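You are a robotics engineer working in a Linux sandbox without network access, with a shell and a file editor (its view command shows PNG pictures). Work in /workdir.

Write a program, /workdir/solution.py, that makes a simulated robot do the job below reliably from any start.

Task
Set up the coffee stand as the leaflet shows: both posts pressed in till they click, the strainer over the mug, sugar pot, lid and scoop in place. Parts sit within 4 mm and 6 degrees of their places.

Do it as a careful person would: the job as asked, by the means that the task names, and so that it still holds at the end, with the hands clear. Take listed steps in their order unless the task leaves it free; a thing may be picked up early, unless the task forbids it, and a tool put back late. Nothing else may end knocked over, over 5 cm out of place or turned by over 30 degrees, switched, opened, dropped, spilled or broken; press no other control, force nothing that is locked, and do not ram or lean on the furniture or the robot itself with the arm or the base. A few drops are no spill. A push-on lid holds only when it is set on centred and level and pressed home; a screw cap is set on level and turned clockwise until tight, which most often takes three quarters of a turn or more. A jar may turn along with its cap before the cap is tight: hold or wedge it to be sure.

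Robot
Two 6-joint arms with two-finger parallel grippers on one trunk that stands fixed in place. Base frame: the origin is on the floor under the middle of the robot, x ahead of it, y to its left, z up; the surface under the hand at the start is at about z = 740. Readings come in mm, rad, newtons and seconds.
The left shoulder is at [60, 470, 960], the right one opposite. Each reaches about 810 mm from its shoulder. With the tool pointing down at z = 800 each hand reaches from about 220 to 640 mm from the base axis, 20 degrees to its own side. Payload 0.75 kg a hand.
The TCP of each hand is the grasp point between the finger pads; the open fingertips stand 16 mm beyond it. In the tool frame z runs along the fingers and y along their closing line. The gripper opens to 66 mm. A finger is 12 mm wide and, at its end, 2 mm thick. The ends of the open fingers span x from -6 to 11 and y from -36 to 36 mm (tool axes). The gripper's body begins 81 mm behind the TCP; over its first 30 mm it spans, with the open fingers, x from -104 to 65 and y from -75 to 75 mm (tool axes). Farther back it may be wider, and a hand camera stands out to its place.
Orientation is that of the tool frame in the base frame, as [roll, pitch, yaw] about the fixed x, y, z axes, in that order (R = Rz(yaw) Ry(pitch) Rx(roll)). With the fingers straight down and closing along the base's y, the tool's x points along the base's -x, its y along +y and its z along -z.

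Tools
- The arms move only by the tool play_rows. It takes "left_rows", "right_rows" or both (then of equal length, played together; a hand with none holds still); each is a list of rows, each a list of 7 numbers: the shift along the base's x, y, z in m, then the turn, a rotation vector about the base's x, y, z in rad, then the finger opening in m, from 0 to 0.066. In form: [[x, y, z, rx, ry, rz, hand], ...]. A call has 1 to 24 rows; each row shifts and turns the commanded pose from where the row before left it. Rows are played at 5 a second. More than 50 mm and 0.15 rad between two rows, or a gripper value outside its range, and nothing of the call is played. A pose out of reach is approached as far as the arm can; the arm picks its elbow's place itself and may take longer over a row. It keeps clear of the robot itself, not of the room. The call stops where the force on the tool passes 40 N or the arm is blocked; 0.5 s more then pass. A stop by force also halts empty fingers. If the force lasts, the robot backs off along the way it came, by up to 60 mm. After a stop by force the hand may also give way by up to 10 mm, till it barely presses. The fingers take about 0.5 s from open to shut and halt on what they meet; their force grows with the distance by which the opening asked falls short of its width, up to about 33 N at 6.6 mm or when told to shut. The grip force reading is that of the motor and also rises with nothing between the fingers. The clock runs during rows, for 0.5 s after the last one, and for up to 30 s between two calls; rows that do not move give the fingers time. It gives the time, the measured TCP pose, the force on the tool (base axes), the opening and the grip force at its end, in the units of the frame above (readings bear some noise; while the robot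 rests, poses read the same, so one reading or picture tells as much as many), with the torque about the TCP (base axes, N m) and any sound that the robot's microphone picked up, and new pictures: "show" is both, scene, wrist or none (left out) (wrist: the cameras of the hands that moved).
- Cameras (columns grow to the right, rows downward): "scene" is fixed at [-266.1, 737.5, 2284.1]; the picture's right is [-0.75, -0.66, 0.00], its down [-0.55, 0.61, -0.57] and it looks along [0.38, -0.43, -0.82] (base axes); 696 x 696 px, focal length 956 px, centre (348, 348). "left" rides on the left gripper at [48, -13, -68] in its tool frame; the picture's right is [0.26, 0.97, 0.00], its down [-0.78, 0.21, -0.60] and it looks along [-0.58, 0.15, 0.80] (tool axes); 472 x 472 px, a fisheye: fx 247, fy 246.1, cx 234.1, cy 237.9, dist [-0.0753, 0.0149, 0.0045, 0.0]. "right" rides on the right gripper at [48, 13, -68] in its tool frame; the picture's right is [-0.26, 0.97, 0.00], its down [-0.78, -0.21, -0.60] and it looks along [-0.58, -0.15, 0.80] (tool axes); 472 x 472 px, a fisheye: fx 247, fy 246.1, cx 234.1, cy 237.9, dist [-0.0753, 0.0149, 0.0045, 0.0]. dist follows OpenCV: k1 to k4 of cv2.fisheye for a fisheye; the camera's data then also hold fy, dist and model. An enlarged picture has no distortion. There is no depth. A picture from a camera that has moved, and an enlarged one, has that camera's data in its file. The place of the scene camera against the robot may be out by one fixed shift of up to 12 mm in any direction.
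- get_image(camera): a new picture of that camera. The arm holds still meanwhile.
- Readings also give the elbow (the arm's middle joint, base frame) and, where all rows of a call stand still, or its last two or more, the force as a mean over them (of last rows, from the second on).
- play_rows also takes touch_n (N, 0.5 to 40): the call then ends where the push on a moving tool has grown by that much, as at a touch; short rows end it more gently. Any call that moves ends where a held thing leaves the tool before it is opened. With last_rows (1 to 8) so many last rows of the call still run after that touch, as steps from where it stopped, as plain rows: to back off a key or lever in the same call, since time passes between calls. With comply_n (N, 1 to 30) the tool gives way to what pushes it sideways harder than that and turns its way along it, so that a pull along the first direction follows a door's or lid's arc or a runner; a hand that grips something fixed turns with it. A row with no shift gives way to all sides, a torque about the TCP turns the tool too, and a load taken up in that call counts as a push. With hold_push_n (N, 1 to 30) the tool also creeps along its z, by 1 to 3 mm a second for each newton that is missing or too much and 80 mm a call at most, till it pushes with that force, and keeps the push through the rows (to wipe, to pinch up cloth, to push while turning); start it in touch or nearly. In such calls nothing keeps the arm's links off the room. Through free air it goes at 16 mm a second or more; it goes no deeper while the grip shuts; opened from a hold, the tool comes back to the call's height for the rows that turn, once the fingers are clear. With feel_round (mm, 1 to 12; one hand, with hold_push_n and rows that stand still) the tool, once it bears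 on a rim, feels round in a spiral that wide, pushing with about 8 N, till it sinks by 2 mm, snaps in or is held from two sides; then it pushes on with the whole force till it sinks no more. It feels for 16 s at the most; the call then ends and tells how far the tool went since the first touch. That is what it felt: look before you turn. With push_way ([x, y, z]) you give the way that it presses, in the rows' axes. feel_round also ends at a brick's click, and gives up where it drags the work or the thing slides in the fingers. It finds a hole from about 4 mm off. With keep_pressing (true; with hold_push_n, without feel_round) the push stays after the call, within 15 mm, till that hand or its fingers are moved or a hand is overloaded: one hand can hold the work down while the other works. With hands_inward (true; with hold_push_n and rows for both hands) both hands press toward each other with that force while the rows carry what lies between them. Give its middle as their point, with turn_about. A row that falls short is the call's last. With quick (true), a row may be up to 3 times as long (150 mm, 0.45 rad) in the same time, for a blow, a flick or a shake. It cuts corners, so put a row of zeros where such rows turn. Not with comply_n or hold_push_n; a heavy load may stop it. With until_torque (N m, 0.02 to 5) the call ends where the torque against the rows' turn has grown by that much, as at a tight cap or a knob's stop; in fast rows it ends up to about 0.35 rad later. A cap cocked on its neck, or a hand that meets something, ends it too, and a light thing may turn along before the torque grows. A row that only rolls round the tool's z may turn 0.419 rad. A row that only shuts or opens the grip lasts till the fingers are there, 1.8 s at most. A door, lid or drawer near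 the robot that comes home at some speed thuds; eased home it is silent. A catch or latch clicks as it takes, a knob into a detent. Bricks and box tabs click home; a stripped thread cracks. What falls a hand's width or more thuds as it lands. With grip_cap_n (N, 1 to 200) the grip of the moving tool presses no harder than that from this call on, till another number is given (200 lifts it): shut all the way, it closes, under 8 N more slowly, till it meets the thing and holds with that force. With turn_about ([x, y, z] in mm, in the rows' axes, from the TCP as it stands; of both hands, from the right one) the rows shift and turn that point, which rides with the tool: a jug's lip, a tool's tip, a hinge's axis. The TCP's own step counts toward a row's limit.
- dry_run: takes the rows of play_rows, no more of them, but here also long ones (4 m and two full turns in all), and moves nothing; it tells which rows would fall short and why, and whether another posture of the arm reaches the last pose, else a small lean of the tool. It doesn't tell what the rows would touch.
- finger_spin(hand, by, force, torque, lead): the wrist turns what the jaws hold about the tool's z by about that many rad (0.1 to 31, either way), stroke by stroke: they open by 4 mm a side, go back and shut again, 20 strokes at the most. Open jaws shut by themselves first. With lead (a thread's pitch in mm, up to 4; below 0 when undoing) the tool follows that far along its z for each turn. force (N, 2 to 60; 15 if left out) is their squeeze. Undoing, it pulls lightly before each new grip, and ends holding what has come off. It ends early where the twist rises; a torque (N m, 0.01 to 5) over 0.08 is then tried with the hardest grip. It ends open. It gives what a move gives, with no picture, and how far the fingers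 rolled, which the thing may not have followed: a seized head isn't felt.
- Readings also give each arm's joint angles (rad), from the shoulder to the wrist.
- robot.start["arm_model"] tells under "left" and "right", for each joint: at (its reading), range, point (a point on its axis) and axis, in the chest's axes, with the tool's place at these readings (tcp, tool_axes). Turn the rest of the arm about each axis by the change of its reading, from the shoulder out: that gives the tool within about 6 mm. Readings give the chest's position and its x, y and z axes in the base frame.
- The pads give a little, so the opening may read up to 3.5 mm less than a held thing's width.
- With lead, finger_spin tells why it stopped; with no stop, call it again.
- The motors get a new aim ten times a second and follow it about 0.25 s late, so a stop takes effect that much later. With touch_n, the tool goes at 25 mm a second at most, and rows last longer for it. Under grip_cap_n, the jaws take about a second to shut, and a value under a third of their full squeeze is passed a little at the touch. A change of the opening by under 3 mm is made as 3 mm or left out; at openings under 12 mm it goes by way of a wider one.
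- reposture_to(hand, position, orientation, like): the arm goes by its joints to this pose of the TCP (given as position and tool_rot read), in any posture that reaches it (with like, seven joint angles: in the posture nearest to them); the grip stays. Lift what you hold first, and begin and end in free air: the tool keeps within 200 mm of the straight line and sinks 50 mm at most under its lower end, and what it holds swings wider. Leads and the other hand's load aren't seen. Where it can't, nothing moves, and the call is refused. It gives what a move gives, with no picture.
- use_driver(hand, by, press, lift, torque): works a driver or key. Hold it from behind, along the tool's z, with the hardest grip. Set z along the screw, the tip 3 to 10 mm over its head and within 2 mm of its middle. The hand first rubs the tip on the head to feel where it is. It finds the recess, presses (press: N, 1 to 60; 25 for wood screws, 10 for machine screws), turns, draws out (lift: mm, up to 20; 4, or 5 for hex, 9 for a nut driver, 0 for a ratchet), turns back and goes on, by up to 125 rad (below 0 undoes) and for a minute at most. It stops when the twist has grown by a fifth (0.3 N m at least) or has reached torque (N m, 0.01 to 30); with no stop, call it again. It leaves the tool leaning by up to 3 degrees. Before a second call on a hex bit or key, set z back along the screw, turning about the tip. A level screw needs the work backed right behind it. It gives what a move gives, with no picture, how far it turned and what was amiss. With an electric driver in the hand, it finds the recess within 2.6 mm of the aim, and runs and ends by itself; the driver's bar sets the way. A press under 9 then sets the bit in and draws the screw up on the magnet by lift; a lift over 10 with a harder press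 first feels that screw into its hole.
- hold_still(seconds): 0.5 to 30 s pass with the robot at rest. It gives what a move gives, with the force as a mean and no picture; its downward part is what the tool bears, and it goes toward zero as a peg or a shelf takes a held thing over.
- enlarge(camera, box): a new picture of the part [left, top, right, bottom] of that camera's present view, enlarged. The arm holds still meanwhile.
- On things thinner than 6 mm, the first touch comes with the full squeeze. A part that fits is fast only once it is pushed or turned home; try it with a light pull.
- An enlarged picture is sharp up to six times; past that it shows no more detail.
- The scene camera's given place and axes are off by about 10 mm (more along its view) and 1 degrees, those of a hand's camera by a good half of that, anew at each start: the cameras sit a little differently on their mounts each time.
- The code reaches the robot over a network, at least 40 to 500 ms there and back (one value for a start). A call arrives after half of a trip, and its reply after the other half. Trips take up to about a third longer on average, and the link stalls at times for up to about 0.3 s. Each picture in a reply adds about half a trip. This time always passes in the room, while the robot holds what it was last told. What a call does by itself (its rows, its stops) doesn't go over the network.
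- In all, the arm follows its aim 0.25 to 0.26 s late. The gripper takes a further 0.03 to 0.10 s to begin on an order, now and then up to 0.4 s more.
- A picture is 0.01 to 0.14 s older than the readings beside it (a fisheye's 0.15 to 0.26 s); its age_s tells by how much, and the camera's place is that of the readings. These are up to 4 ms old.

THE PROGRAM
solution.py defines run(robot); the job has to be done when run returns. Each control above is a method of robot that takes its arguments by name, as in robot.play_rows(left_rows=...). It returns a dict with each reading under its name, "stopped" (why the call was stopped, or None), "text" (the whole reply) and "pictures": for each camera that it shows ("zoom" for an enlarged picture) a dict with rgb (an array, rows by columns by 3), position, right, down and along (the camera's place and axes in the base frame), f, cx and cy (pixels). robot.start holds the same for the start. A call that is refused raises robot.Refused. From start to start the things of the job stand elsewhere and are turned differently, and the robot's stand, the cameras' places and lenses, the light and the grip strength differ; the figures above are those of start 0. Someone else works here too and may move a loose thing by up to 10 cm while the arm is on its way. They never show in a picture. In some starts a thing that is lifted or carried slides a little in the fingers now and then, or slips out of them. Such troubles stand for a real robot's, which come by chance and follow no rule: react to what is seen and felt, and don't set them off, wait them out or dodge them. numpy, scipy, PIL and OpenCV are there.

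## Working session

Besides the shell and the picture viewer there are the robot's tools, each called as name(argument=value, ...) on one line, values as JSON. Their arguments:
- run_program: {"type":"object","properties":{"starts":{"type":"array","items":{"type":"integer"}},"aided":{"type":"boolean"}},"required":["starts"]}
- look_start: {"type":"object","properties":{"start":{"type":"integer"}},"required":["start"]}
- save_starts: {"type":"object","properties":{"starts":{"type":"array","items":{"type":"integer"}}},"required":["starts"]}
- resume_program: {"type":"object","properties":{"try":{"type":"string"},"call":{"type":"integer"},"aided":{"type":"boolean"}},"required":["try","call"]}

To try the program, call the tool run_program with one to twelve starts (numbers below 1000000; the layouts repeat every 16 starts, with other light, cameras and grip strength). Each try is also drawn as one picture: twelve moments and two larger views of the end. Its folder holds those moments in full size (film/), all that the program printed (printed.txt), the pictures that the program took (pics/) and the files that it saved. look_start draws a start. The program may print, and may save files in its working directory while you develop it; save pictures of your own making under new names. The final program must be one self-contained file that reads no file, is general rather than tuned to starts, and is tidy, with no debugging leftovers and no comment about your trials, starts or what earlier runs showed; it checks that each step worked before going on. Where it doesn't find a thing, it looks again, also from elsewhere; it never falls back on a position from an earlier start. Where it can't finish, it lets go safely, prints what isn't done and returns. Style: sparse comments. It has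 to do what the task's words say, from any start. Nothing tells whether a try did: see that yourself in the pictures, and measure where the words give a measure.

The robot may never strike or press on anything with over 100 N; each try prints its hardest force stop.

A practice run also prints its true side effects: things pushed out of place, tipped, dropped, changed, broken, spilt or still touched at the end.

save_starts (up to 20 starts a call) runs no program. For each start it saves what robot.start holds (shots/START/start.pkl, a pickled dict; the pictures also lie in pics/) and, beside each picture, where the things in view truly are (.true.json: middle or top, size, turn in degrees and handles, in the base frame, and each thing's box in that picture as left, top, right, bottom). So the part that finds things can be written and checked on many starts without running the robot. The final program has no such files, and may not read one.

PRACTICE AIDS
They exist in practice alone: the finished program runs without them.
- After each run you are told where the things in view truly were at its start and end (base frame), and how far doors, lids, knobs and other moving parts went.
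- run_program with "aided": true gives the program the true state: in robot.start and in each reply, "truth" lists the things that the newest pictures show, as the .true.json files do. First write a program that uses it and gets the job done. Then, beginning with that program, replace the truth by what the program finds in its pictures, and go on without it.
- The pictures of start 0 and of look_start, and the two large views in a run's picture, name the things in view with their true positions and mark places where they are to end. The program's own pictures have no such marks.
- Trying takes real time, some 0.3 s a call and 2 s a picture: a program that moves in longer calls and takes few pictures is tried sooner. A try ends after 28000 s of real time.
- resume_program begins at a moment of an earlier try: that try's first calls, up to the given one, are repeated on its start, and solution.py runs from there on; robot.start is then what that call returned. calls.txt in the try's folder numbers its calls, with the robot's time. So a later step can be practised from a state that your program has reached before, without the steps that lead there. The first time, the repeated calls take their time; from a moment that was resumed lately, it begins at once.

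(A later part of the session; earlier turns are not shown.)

```bash
cd /workdir; cat src/c_parts.py; cat src/g_plan.py
```

```text
# ---------------------------------------------------------------- the parts

TABLE_Z = 740.0
FEET, BASE_TOP, RECESS, PEG, SCOOP_HOLE = 3.0, 24.0, 6.0, 14.0, 16.0
MUG_SPOT, POT_SPOT, SCOOP_SPOT, POST_SPOTS = (-35, 0), (80, -18), (85, 36), ((-93, 0), (23, 0))
POT_TOP, LID_PLUG, SHOULDER, YOKE_TOP, BEAKER_TOP, BLOCK_TOP = 46.0, 5.9, 144.0, 12.0, 80.0, 22.0
BLOCK_SPOTS, SOCK = (-60, 0, 60), 60.0


def tipped(tilt, way=90):
    return rot_z(way * DEG) @ rot_y(tilt * DEG)[:, 2]


class Kind:
    """A shape with its main paint and its symmetry about z (0: round).

    Given by the axis that points up are its rests on the table, the further ones in which a fall may leave it,
    and the brinks from which it topples into a better one."""

    def __init__(self, shape, paint, fold, rests=(Z,), falls=(), brinks=(), step=5.0, handle=False):
        self.shape, self.paint, self.fold, self.handle = shape, paint, fold, shape[1:] if handle else []
        self.cloud = np.vstack([apply(part.at, part.surface(step)) for part in shape])
        self.mid = (self.cloud.min(0) + self.cloud.max(0)) / 2
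        self.radius = np.linalg.norm(self.cloud - self.mid, axis=1).max()
        self.hull = self.cloud[ConvexHull(self.cloud).vertices]
        self.rests, self.falls, self.brinks = ([self.laid(unit(up)) for up in ups] for ups in (rests, falls, brinks))
        self.leanings = [self.laid(tipped(tilt, way)) for tilt in range(15, 180, 30)
                         for way in range(0, 360 // fold if fold else 1, 90 if abs(tilt - 90) > 60 else 60)]

    def laid(self, up):
        return pose(turn_between(up, Z), (0, 0, TABLE_Z - (self.hull @ up).min()))

    def yaws(self, rest, step):
        """The turns on the table, step degrees apart, that differ from each other."""
        alike = self.fold == 0 and abs(rest[2, 2]) > 0.99
        return np.arange(0, step if alike else 360 // max(1, self.fold), step) * DEG


def base_shape():
    holes = [(*MUG_SPOT, 28.7, BASE_TOP - RECESS), (*POT_SPOT, 25.3, BASE_TOP - RECESS),
             (*SCOOP_SPOT, 6.5, BASE_TOP - SCOOP_HOLE)] + [(*spot, 6.35, BASE_TOP - PEG) for spot in POST_SPOTS]
    return box(-118, 118, -56, 56, FEET, BASE_TOP, WOOD, holes) + box(-5, 5, 35, 40, 0, FEET, BLACK)


def mug_shape():
    wall = [(0, 0), (26, 0), (27.4, 1.3), (27.4, 53.8), (28.1, 55), (27.3, 56), (25.7, 56), (24.9, 55), (25.9, 53.8),
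            (25.9, 3), (0, 3)]
    handle = [(0, -27.4, 17.5), (0, -44, 22.6), (0, -44, 43.2), (0, -39.3, 47.9), (0, -27.4, 47.9)]
    return ([Lathe(wall, [WHITE] * 3 + [NAVY, NAVY, WHITE, NAVY, NAVY, SHADE, SHADE])]
            + [rod(a, b, 2.7, NAVY) for a, b in zip(handle, handle[1:])])


def yoke_shape():
    ring = Lathe([(27.7, 0.4), (38.9, 0.4), (38.9, 11.7), (29.1, 12), (27.65, 10.8), (27.7, 0.4)], WOOD, plain=(5,))
    return ([ring] + box(33, 76, -16, 16, 0.7, 11.7, WOOD, [(58, 0, 5.9, -9)])
            + box(-76, -33, -16, 16, 0.7, 11.7, WOOD, [(-58, 0, 5.9, -9)]))


BASE = Kind(base_shape(), WOOD, 1)
MUG = Kind(mug_shape(), SHADE, 1, falls=[(0.82, 0.57, 0.01), (-0.82, 0.57, 0.01), -Z], handle=True)
POT = Kind([Lathe([(0, 0), (24.05, 0), (24.5, POT_TOP), (22.4, POT_TOP), (22.25, 29), (0, 29)], [RED] * 4 + [WHITE])],
           RED, 0, falls=[Y, -Z])
LID = Kind([Lathe([(0, 0), (17.8, 0), (17.8, LID_PLUG), (25, LID_PLUG), (25, 7.85), (8, 14), (8, 23.9), (6, 26), (0, 26)],
                  [RED] * 5 + [BLACK] * 3)], RED, 0, falls=[tipped(136)], brinks=[tipped(35), tipped(55)], step=4.0)
SCOOP = Kind([Lathe([(0, 0), (4.1, 0), (6, 2), (6, 76), (0, 76)], PINE),
              Lathe([(0, -6), (7.3, -5.7), (13.45, -1), (15, 6), (12.9, 6), (11, 0), (0, -4)], PINE,
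                    pose(rotv(X * PI / 2), (0, 0, 89)), plain=(1,))],
             PINE, 1, [Y, -Y], step=4.0)
POST = Kind([Lathe([(0, 0), (6, 0), (6, PEG), (11, PEG), (11, 21.8), (7.9, 25.9), (10.2, 32.7), (8.3, 39.7),
                    (8.8, SHOULDER), (4.9, SHOULDER), (4.9, 155), (3.3, 158), (0, 158)], WOOD)],
            WOOD, 0, [], [(0, 1, -0.018)], step=4.0)
YOKE = Kind(yoke_shape(), WOOD, 2, step=4.0)
STRAINER = Kind([Lathe([(0, -60), (5, -59), (19, -25), (24, 0), (34, 0), (34, 1.6), (33.5, 2.6), (23.7, 2.6), (18, -25),
                        (0, -58)], PINE, plain=(1, 2, 8)), rod((0, -45, 5.3), (0, -81.6, 5.3), 5.95, WOOD, ())],
                PINE, 1, [], [(0.83, 0.34, 0.44), (-0.83, 0.34, 0.44), (0, -0.11, -0.99)],
                [tipped(tilt, way) for tilt in (55, 72) for way in range(0, 360, 30)], step=4.0, handle=True)
BEAKER = Kind([Lathe([(0, 0), (32, 0), (32, BEAKER_TOP), (30, BEAKER_TOP), (30, 2), (0, 2)], STEEL)], STEEL, 0, step=7.0)
BLOCK = Kind(box(-90, 90, -30, 30, 0, BLOCK_TOP, PINE, [(x, 0, 6.8, 8) for x in BLOCK_SPOTS]), PINE, 2, step=7.0)
REST = Kind(box(-51, -39.4, -30, 30, 0, 12, PINE) + box(39.4, 51, -30, 30, 0, 12, PINE)
            + box(-39.4, 39.4, -8, 8, 0, 5.2, PINE), PINE, 2, step=4.0)
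LEAFLET = Kind([Block([(x, y, z) for x, z in ((-130, 0), (0, 266), (130, 0)) for y in (-210, 210)], WHITE)], WHITE, 2,
               step=18.0)
PLATFORM = Kind(box(120, 200, -640, 640, 760, 840, BLACK), BLACK, 2, step=18.0)

TIP, FINGER = 16.0, 90.0
HAND_BOXES = np.array([[[-26, -77, -98], [26, 77, -72]], [[-116, -24, -138], [22, 24, -93]],
                       [[20, -25, -96], [67, 25, -68]], [[-38, -38, -222], [38, 38, -130]]], float)


def finger_corners(opening, side, near, far):
    return [(x, side * (opening / 2 + y), TIP - d) for d in (near, far)
            for x in (7.9 + 0.214 * d, -2.2 - 0.342 * d) for y in (0.09 * d - 0.14, 0.82 + 0.406 * d)]


@functools.lru_cache(64)
def fingers(opening, near=0, far=FINGER):
    return [Block(finger_corners(opening, side, near, far), BLACK) for side in (1, -1)]


def finger_gap(P, opening):
    """About how far points, given in the tool frame, lie outside the fingers."""
    x, y, d = P[:, 0], np.abs(P[:, 1]) - opening / 2, TIP - P[:, 2]
    across = np.maximum(np.maximum(x - 7.9 - 0.214 * d - 0.3 * np.maximum(d - 35, 0), -2.2 - 0.342 * d - x) * 0.95, np.abs(x) - 31)
    through = np.maximum(np.maximum(np.minimum(0.09 * d, 4) - y, (y - 0.82 - 0.406 * d) * 0.93), y - 29)
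    return outside(np.stack([across, through, np.maximum(-d, d - FINGER)], -1))


def body_gap(P):
    return outside(np.maximum(HAND_BOXES[:, 0] - P[:, None], P[:, None] - HAND_BOXES[:, 1])).min(1)


def outside(excess):
    return np.linalg.norm(np.maximum(excess, 0), axis=-1) + np.minimum(excess.max(-1), 0)


# ---------------------------------------------------------------- grips

LEANS = np.array([0, 10, 20, 28, 35, 41, 46, 51, -10, -20, -28, -35, -41, -46, -51]) * DEG
ALL_LEANS = np.r_[LEANS, np.array([62, 75, 90, 110, 130, -62, -75, -90, -110, -130]) * DEG]
HAND_CORNERS = np.vstack([list(itertools.product(*limits.T)) for limits in HAND_BOXES])
HAND_PROBES = np.array([(x, y, -72) for x in (-26, 26) for y in range(-77, 78, 22)] + [(x, y, -93) for y in (-24, 0, 24)
                       for x in (-50, -72, -94, -116)] + [(x, y, -68) for x in (45, 67) for y in (-25, 0, 25)], np.float32)


class Grip:
    """The tool's pose in a part's frame, the width there, the opening to come with, and the way back till clear.

    With dip the hand aims that much lower, so that the fingertips rest on the table."""

    def __init__(self, G, width, opening, cost, standoff, dip=0):
        self.G, self.width, self.opening, self.cost, self.standoff, self.dip = G, width, opening, cost, standoff, dip


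def pinches(kind, centre, closing, down, width, depth, cost=0.0, leans=LEANS, spare=8.0, askew=0, dip=0):
    """Grips across width whose fingertips reach depth past the centre, the tool leaning about the closing line.

    With askew there are also grips tipped sideways by that many degrees, which right the part as they shut.
    With dip it is the fingertips' lowest corner that comes beside the centre."""
    grips, opening, centre = [], min(OPEN, width + 2 * spare), np.array(centre, float)
    for lean, flip in itertools.product(leans, (1, -1)):
        y, z = flip * closing, rotv(closing * lean) @ down
        reach = min(TIP, (depth - 5 * abs(math.sin(lean))) / max(math.cos(lean), 1e-3))
        G = pose(np.array([np.cross(y, z), y, z]).T, centre + z * (reach - TIP) - 2 * np.cross(y, z))
        G = shifted(G, 1.5 * dip * (z - down * math.cos(lean)))
        P = apply(inv(G), kind.cloud)
        free = finger_gap(np.vstack([P, P + 12 * Z]), opening).min() > 2 and finger_gap(P, width).min() > -2.5
        if reach > -1 and free and body_gap(P).min() > 8:
            lane = (np.abs(P[:, 0]) < 25) & (np.abs(P[:, 1]) < opening / 2 + 15)
            standoff = max(30.0, TIP + 14 - P[lane, 2].min())
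            grips.append(Grip(G, width, opening, cost, standoff, dip))
            for tip in (askew, -askew) if askew and abs(lean) < 0.85 else ():
                swing = pose(rotv(np.cross(closing, down) * tip * DEG), centre - 1.5 * down) @ pose(p=-centre)
                grips.append(Grip(swing @ G, width, opening, cost + 2.5, standoff))
    return grips


def around(degrees):
    return rot_z(degrees * DEG)[:, 0]


@functools.lru_cache(None)
def grips_of(kind, astray=False):
    pinch, sets = functools.partial(pinches, kind), []
    if kind is MUG:
        sets = [pinch(42 * Z, around(a), -Z, 55.5, 15, abs(a) / 150, ALL_LEANS) for a in range(-60, 61, 15)]
        sets += [pinch(26.6 * around(a) + 50 * Z, around(a), -Z, 3, 7, 2, spare=7) for a in range(-45, 226, 15)]
    elif kind is POT:
        sets = [pinch(33 * Z, X, -Z, 49, 14, 0, ALL_LEANS, askew=10), pinch((23.4, 0, 41), X, -Z, 2.5, 7, 2, spare=7)]
    elif kind is LID:
        sets = [pinch(21 * Z, X, -Z, 15.8, 6, 0, ALL_LEANS, 7, 14)]
    elif kind is POST:
        sets = [pinch(z * Z, X, -Z, 17.2, 16, cost, ALL_LEANS) for z, cost in ((116, 0), (132, 0.3))]
        sets += [pinch(z * Z, X, Y, 17.2, 8, 0.8) for z in (80, 115)]
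    elif kind is SCOOP:
        rolls = ((0, 5.2, 7), (12, 4.6, 5), (-12, 4.6, 5), (22, 3.7, 4.5), (-22, 3.7, 4.5), (32, 2.6, 4), (-32, 2.6, 4))
        sets = [pinch(z * Z, around(a + b), around(a + b + 90), 12, depth, abs(z - 45) / 60 + (a / 18) ** 2, spare=spare)
                for z in (12, 32, 45, 58) for a, depth, spare in rolls for b in (0, 180)]
        sets += [pinch(50 * Z, around(a + b), around(a + b + 90), 12, 7, 0.3, leans=np.array([0, 20, 35, 46, 56, -20, -35, -46, -56]) * DEG)
                 for a in range(45, 136, 15) for b in (0, 180)]
        sets += [pinch((0, -4, 89), X, -Z, 30, 12, 0.3, LEANS[np.abs(LEANS) < 0.75])]
        for grip in sets[-1]:
            if abs(apply(grip.G, CAMERAS["left"][:3, 3])[1] + 4) < 40:  # the bowl would hide the foot from the camera
                grip.cost += 4
        sets += [pinch(89 * Z, rot_y(a * DEG)[:, 0], side * Y, 30, 5.2, cost, spare=7, dip=dip)
                 for a in (0, 20, -20, 40, -40, 55, -55) for side, cost, dip in ((1, 1.5, 0), (-1, 6, 3))]
    elif kind is YOKE:
        sets = [pinch(33.3 * around(a) + 6 * Z, around(a), -Z, 11.5, 4, 0.2 + abs(a - 90) / 60) for a in (90, 65, 115, 50, 130)]
        sets += [pinch((x, 0, 6), Y, -Z, 32, 4, (x - 50) / 50) for x in (54, 66)] + [pinch((51.8, 0, 6), X, -Z, 48.5, 4, 0.3)]
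    elif kind is STRAINER:
        sets = [pinch((0, -62, 5.3), rot_y(a * DEG)[:, 0], -rot_y(a * DEG)[:, 2], 11.9, 12, abs(a) / 40, ALL_LEANS)
                for a in (0, 15, -15, 30, -30, 45, -45)]
    return sum(sets, []) + (rescue_grips(kind) if astray else [])


def rescue_grips(kind):
    """Further grips, for a part that has fallen."""
    pinch, sets, leans = functools.partial(pinches, kind), [], np.r_[LEANS, 58 * DEG, -58 * DEG]
    if kind is MUG:
        sets = [pinch(14 * Z, around(a), Z, 55, 15, 1 + abs(a) / 150) for a in range(-45, 46, 15)]
    elif kind is POT:
        sets = [pinch(13 * Z, X, Z, 48.5, 14, 1)]
    elif kind is LID:
        sets = [pinch(6.9 * Z, X, -tipped(136), 50, 11, 1, leans)]
    elif kind is POST:
        sets = [pinch(z * Z, X, Y, 17.2, 4.5, 1.2 + abs(z - 95) / 40, spare=6) for z in (50, 75, 100, 132)]
    elif kind is SCOOP:
        sets = [pinch(z * Z, around(a), around(a + 90), 12, 4.5, 2, spare=5) for z in (20, 45) for a in range(0, 360, 20)]
    elif kind is STRAINER:
        sets = [pinch((0, -64, 5.3), rot_y(a * DEG)[:, 0], -rot_y(a * DEG)[:, 2], 11.9, 5, 1 + abs(math.sin(a * DEG)), leans, 6)
                for a in (0, 40, -40, 55, -55, 68, -68, 80, -80, 160, -160, 180)]
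    return sum(sets, [])


@functools.lru_cache(None)
def pin_grips():
    """Grips on a post's pin with the fingertips just over its shoulder."""
    return pinches(POST, (SHOULDER + 6) * Z, X, -Z, 9.8, 5, -1.5)


def symmetries(kind):
    count = kind.fold or 36
    return np.array([pose(rot_z(2 * PI * k / count)) for k in range(count)])


# ---------------------------------------------------------------- room to move

LEVELS = 0, 800, 825, 855, 890, 930, 970, 1010, 1060, 1120, 1180
DETOURS = 0, 0.15, -0.15, 0.3, -0.3, 0.5, -0.5


def headroom(tools, opening):
    """How high the fingertips and the rest of the hand stay over the table."""
    up, height = tools[..., 2, :3], tools[..., 2, 3] - TABLE_Z
    tips = np.minimum(7.9 * up[..., 0], -2.2 * up[..., 0]) - np.abs(up[..., 1]) * (opening / 2 + 1) + TIP * up[..., 2]
    return height + tips, height + (up @ HAND_CORNERS.T).min(-1)


def strain(arm, tools):
    """What these tool poses cost the arm; inf where it cannot work."""
    q = arm.solve(tools)
    cost = ((np.maximum(1.05 - q[..., 2], 0) / 0.36) ** 2 + 0.15 * q[..., 3] ** 2 + 1.6 * (1 + tools[..., 2, 2])
            + (np.maximum(0.75 - q[..., 4], 0) / 0.4) ** 2 + (np.maximum(np.abs(q[..., 5]) - 2.2, 0) / 0.6) ** 2
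            + (np.maximum(q[..., 4] - 1.85, 0) / 0.3) ** 2)
    return np.where(within(q, np.array([0.1, 0.05, 0.14, 0.2, 0.07, 0.17])), cost, np.inf)


class Room:
    """The obstacles as points."""

    def __init__(self, points):
        self.points, self.tree = points, cKDTree(points)

    def heights(self):
        heights = np.full((256, 400), TABLE_Z - 9, np.float32)
        np.maximum.at(heights, self.cells(self.points), self.points[:, 2])
        return cv2.dilate(heights, cv2.getStructuringElement(cv2.MORPH_CROSS, (3, 3)))

    @staticmethod
    def cells(P):
        return np.clip(P[..., 0] / 4, 0, 255).astype(int), np.clip(P[..., 1] / 4 + 200, 0, 399).astype(int)

    def blocked(self, tools):
        """A quick test of many tool poses for those whose hand is plainly in something."""
        P = HAND_PROBES @ tools[:, :3, :3].transpose(0, 2, 1) + tools[:, None, :3, 3]
        return (P[..., 2] < self.heights[self.cells(P)] + 6).any(1)

    def hand_gap(self, arm, q, opening):
        """The least room left around the fingers and, with an allowance, around the hand and forearm."""
        _, joints, T = arm.frames(q + arm.offsets)
        P = apply(inv(T), self.points[self.tree.query_ball_point(apply(T, -90 * Z), 175)])
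        gap = min(40.0, finger_gap(P, opening).min(), body_gap(P).min() - 7) if len(P) else 40.0
        forearm = np.linspace(joints[2], joints[3], 10)
        return min(gap, self.tree.query(forearm, distance_upper_bound=100)[0].min() - 38)

    def gap(self, arm, q, opening, load=None):
        """The same in travel, where the table and the load count too."""
        T = arm.tool_at(q)
        gap = min(self.hand_gap(arm, q, opening), *headroom(T, opening))
        if load is not None:
            P = apply(T, load)
            gap = min(gap, self.tree.query(P, distance_upper_bound=40)[0].min(), P[:, 2].min() - TABLE_Z)
        return gap


def find_way(world, arm, goal):
    """The lowest free joint path to goal: up, across and down. A load goes round things rather than over, and stays upright."""
    room, held = world.room(), arm.held
    load = apply(held.T, held.kind.cloud[::len(held.kind.cloud) // 250 + 1]) if held else None
    opening = arm.opening if held else max(arm.opening, arm.grip)
    A, B = arm.tool, arm.tool_at(goal)
    count = math.ceil(max(np.abs(goal - arm.q) * [600, 600, 500, 200, 200, 130]) / 16) + 2
    joints = np.linspace(arm.q, goal, count)
    across = np.array([arm.tool_at(q) for q in joints])
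    wrists = across[:, :3, 3] - HAND * across[:, :3, 2]
    upright = held and max(tilt_of(A @ held.T), tilt_of(B @ held.T)) < 0.3
    if upright:
        ups = np.linspace((A @ held.T)[:3, 2], (B @ held.T)[:3, 2], count)
        across = np.array([pose(turn_between((T @ held.T)[:3, 2], unit(up)) @ T[:3, :3]) for T, up in zip(across, ups)])
    ends = [room.gap(arm, q, opening, load) for q in (arm.q, goal)]
    bow = np.outer(np.sin(np.linspace(0, PI, count)), np.cross(Z, B[:3, 3] - A[:3, 3]))
    best = (-np.inf, None)
    for level, detour in itertools.product(LEVELS, DETOURS if held and norm(bow[count // 2]) > 80 else (0,)):
        heights = np.linspace(max(A[2, 3], level), max(B[2, 3], level), count)
        if level and level < min(A[2, 3], B[2, 3]):
            continue
        up, down = np.arange(A[2, 3], heights[0] - 1, 15), np.arange(B[2, 3], heights[-1] - 1, 15)[::-1]
        k = np.r_[[0] * len(up), np.arange(count), [count - 1] * len(down)].astype(int)
        T, W = across[k], wrists[k] + detour * bow[k] - arm.shoulder
        W[:, 2] = np.r_[up, heights, down] - HAND * T[:, 2, 2] - arm.shoulder[2]
        W[:, :2] *= np.minimum(1, np.sqrt(np.maximum(599 ** 2 - W[:, 2] ** 2, 1)) / np.hypot(W[:, 0], W[:, 1]))[:, None]
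        T[:, :3, 3] = arm.shoulder + W + HAND * T[:, :3, 2]
        path = arm.solve(T)
        path[:, 3:] = joints[k, 3:] + wrap(path[:, 3:] - joints[k, 3:])
        path = np.clip(path, np.minimum(LOW, arm.q), np.maximum(HIGH, arm.q))
        if np.isnan(path).any() or np.abs(np.diff(path, axis=0)).max() > 0.6:
            continue
        gaps = np.array([room.gap(arm, q, opening, load) for q in path])
        first, last = len(up), len(up) + count - 1
        run = np.arange(len(path)) * min(5.0, 0.3 * (norm(B[:3, 3] - A[:3, 3]) + 100 * norm(between(A, B)[3:])) / count)
        need = np.minimum(20, np.minimum(min(gaps[first], 20) + run - run[first], min(gaps[last], 20) + run[last] - run)) - 3
        need[:first + 1], need[last:] = min(ends[0], 9) - 3, min(ends[1], 9) - 3
        spare = (gaps - need).min()
        if spare >= 0:
            return path[1:]
        if spare > best[0] and gaps[first + 1:last].min(initial=9) > 4:
            best = spare, path[1:]
    if best[0] < -9:
        raise Setback("no free way for the %s arm" % arm.side)
    return best[1]


# ---------------------------------------------------------------- routes

REGRIP = 3.0


class Spot:
    """A place for a part, given in its support's frame; depth is how far the part sinks into it."""

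    def __init__(self, seat, support=None, depth=0.0, toll=0.0, clicks=False, rest=None):
        self.seat, self.support, self.depth, self.toll, self.clicks, self.rest = seat, support, depth, toll, clicks, rest

    @property
    def T(self):
        return self.support.T @ self.seat if self.support else self.seat

    @property
    def lift(self):
        return self.depth + (14 if self.depth else 24)

    @property
    def play(self):
        return 0.3 if self.clicks else 1.5

    @property
    def exit(self):
        return self.lift * Z

    @property
    def guides(self):
        """The things by which the spot is aimed at."""
        return [thing for thing in (self.support.support, self.support) if thing] if self.support else []

    def turns(self, toll):
        return [Spot(self.seat @ pose(rot_z(a * DEG)), self.support, self.depth, toll) for a in range(15, 360, 15)]

    def settled(self, T):
        """Where a part at about T comes to rest here: level and at the spot's height."""
        T = inv(self.T) @ T
        return self.T @ flat_pose(*np.clip(T[:2, 3], -self.play, self.play), 0, yaw_of(T))

    def holds(self, thing, mm=3.5, degrees=5.5):
        if thing.holder or any(known.T is None for known in (thing, *self.guides)):
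            return False
        T, fold = inv(self.T) @ thing.T, thing.kind.fold
        twist = abs(wrap(yaw_of(T) * fold)) / max(1, fold)
        return norm(T[:3, 3]) < mm and tilt_of(T) < 5 * DEG and twist < degrees * DEG


class Bridge(Spot):
    """The yoke's place, on the shoulders of the two posts as they stand."""

    def __init__(self, base, posts):
        super().__init__(np.eye(4), base, 14.0)
        self.posts = posts

    @property
    def T(self):
        a, b = (apply(post.T, (SHOULDER + 8) * Z) for post in self.posts)
        return flat_pose(*((a + b) / 2 - 8 * Z), math.atan2(b[1] - a[1], b[0] - a[0]))

    @property
    def guides(self):
        return [self.support] + self.posts


class Cradle(Spot):
    """The strainer's place: in the yoke's ring, facing the same way as the base."""

    def __init__(self, base, yoke):
        super().__init__(pose(p=YOKE_TOP * Z), yoke, SOCK)
        self.base = base

    @property
    def T(self):
        return flat_pose(*super().T[:3, 3], yaw_of(self.base.T))

    @property
    def guides(self):
        return [self.base, self.support]


class Stroke(Spot):
    """A place behind a thing for the foot of a held post, which from there draws the thing along by pull."""

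    def __init__(self, thing, foot, pull, toll):
        super().__init__(inv(thing.T) @ pose(p=foot), thing, toll=toll)
        self.pull = pull

    @property
    def T(self):
        return pose(p=(*super().T[:2, 3], TABLE_Z + 3.5))

    @property
    def exit(self):
        return self.pull


def strokes(world, thing):
    """Ways to rake a thing to where a hand can take it."""
    room, cloud, grips = world.room(thing), thing.cloud, grips_of(thing.kind, thing.astray)
    ground, centre, pulls = cKDTree(room.points[:, :2]), cloud.mean(0), []
    for way in map(around, range(0, 360, 15)):
        lane = cloud[np.abs((cloud - centre) @ np.cross(Z, way)) < 12]
        foot = centre + way * (((lane - centre) @ way).min() - 17)
        askew = thing.kind in (SCOOP, POST) and abs(way @ thing.T[:3, 2]) > 0.45
        for length in range(15, 130, 15):
            swept = np.vstack([cloud + way * length, foot - 8 * way, foot + way * length])
            if askew or ground.query(swept[:, :2])[0].min() < 12:
                break
            pulls.append((foot, way, length))
    if not pulls:
        return []
    spots = [Spot(shifted(thing.T, way * length)) for _, way, length in pulls]
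    tools = np.array([s.T for s in spots])[:, None, None] @ symmetries(thing.kind)[:, None] @ np.array([g.G for g in grips])
    costs = grip_costs(world, room, spots, tools, grips).min((0, 2, 3))
    return [Stroke(thing, foot, way * (length + 6), max(costs[k - 1:k + 1]) + length / 40)
            for k, (foot, way, length) in enumerate(pulls) if length > 15 and np.isfinite(costs[k - 1:k + 1]).all()]


def table_spots(world, thing, room, rests):
    """Free places on the table, at several yaws, where the thing can be left in one of these ways."""
    kind = thing.kind
    if not rests:
        return []
    grid = np.array(list(itertools.product(range(270, 640, 25), range(-330, 440, 25))), float)
    free = cKDTree(room.points[:, :2]).query(grid)[0] - norm(np.ptp(kind.hull @ rests[0][:2, :3].T, axis=0)) / 2.3
    reach = np.array([np.linalg.norm(grid - arm.shoulder[:2], axis=1) for arm in world.arms])
    merit = np.where(free > 18, np.minimum(free, 60), -np.inf)
    places = []
    for far in (reach.max(0), reach.max(0), reach.max(0), np.maximum(reach[0], 430), np.maximum(reach[1], 430)):
        score = merit - 0.5 * far - 0.05 * np.linalg.norm(grid - thing.middle[:2], axis=1)
        if np.isfinite(score.max()):
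            places.append(grid[score.argmax()])
            merit[np.linalg.norm(grid - places[-1], axis=1) < 80] = -np.inf
    spots = []
    for place, rest in itertools.product(places[::len(rests) // 8 + 1], rests):
        upset = not any(rest is proper for proper in kind.rests)
        for yaw in kind.yaws(rest, 30):
            T = flat_pose(*place, 0, yaw) @ rest
            T = shifted(T, np.r_[place - apply(T, kind.mid)[:2], 0])
            spots.append(Spot(T, toll=2.0 * upset, rest=None if upset else rest))
    return spots


def grip_costs(world, room, spots, tools, grips, held=False):
    """For each arm, spot, symmetry and grip: the cost of coming, gripping and lifting there.

    If the thing is held, that is the last grip, and may be opened a little over the table."""
    width, standoff, price = np.array([((g.opening + g.width) / 2, g.standoff, g.cost) for g in grips]).T
    tips, body = headroom(tools, width)
    if held:
        short = np.clip(-tips[..., -1], 0, 9)
        tips[..., -1] += short
        body[..., -1] += short
    cost = np.full((2, *tips.shape), np.inf, np.float32)
    n, s, k = np.nonzero((tips > -1) & (body > 11) & (tools[..., 2, 2] < 0.1))
    poses = np.repeat(tools[None, n, s, k], 3, 0)
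    poses[1, :, :3, 3] -= poses[1, :, :3, 2] * standoff[k, None]
    poses[2, :, :3, 3] += np.array([spot.exit for spot in spots])[n]
    for a, arm in enumerate(world.arms):
        i = np.flatnonzero(np.linalg.norm(poses[0, :, :3, 3] - HAND * poses[0, :, :3, 2] - arm.shoulder, axis=1) < 600)
        i = i[~room.blocked(poses[0, i]) & ~room.blocked(poses[1, i])]
        cost[a, n[i], s[i], k[i]] = strain(arm, poses[:, i]).max(0)
    return cost + (price / 2 + 0.06 * np.maximum(22 - body, 0)).astype(np.float32)


class Leg:
    """One carry: an arm takes a part at the tool pose pick and leaves it at spot, with the tool at drop.

    The cost and the stances (arm, joints, opening) are those of the whole route that it begins."""

    def __init__(self, arm, grip, pick, spot, drop, cost, stances):
        self.arm, self.grip, self.pick, self.spot, self.drop = arm, grip, pick, spot, drop
        self.cost, self.stances = cost, stances

    def passes(self, points):
        room = Room(points)
        return all(room.hand_gap(*stance) > 6 for stance in self.stances)


def find_route(world, room, thing, goals, stops, shunned, grips=None, least_gap=2.5):
    """The first leg of the cheapest chain of carries that brings the thing to a goal, with new grips at stops."""
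    grips = list(grips or grips_of(thing.kind, thing.astray))
    count = len(grips)
    if thing.holder:
        grips.append(Grip(inv(thing.T), thing.grip.width, thing.grip.opening, 0, thing.grip.standoff))
    spots = [Spot(thing.pose, None, thing.depth)] + goals + stops
    tools = np.array([s.T for s in spots])[:, None, None] @ symmetries(thing.kind)[:, None] @ np.array([g.G for g in grips])
    cost = grip_costs(world, room, spots, tools, grips, bool(thing.holder))
    for arm, T in shunned:
        cost[world.arms.index(arm)] += 3 * (np.abs(tools - T) < [0.2, 0.2, 0.2, 25]).all((-1, -2))
    checked = {}
    if thing.holder:
        held = world.arms.index(thing.holder), 0, 0, count
        cost[:, 0] = np.inf
        cost[held], checked[held] = 0, []
    least, tolls = cost.min(2), np.array([s.toll for s in spots], np.float32)
    used = np.flatnonzero(np.isfinite(least).sum(1).max(0) > 1)
    fresh = np.where(used == count, np.inf, 0).astype(np.float32)
    for _ in range(600 if len(used) else 0):
        table = least[:, :, used]
        values = [np.where((np.arange(len(spots)) - 1) % len(spots) < len(goals), tolls, np.inf)]
        for _ in range(3 if stops else 0):
            onward = (table + values[-1][:, None]).min(1, keepdims=True) + fresh
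            values.append(np.minimum(values[-1], (table + onward).min((0, 2)) + tolls + REGRIP))
            values[-1][0] = np.inf
        chain, node, total = [], 0, None
        while not 0 < node <= len(goals):
            arrive = table + values.pop()[:, None]
            options = table[:, node] + arrive.min(1) + (fresh if node else 0)
            a, k = np.unravel_index(options.argmin(), options.shape)
            if not np.isfinite(options[a, k]):
                return None
            total, after = total or float(options[a, k]), arrive[a, :, k].argmin()
            chain += [(a, n, cost[a, n, :, used[k]].argmin(), used[k]) for n in (node, after)]
            node = after
        if all(index in checked for index in chain):
            start, end = chain[:2]
            leg = Leg(world.arms[start[0]], grips[start[3]], tools[start[1:]], spots[end[1]], tools[end[1:]], total,
                      sum((checked[index] for index in chain), []))
            leg.gap = least_gap  # dbg
            return leg
        for index in set(chain) - set(checked):
            a, n, _, k = index
            arm, T, grip = world.arms[a], tools[index[1:]], grips[k]
            poses = [shifted(T, -T[:3, 2] * grip.standoff * part) for part in (0, 0.5, 1)] + [shifted(T, spots[n].exit)]
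            checked[index] = [(arm, q, grip.opening) for q in arm.solve(np.array(poses))]
            gap = min(room.hand_gap(*stance) for stance in checked[index])
            cost[index] += 0.15 * max(12 - gap, 0) if gap > least_gap else np.inf
            least[a, n, k] = cost[a, n, :, k].min()
    return None
```

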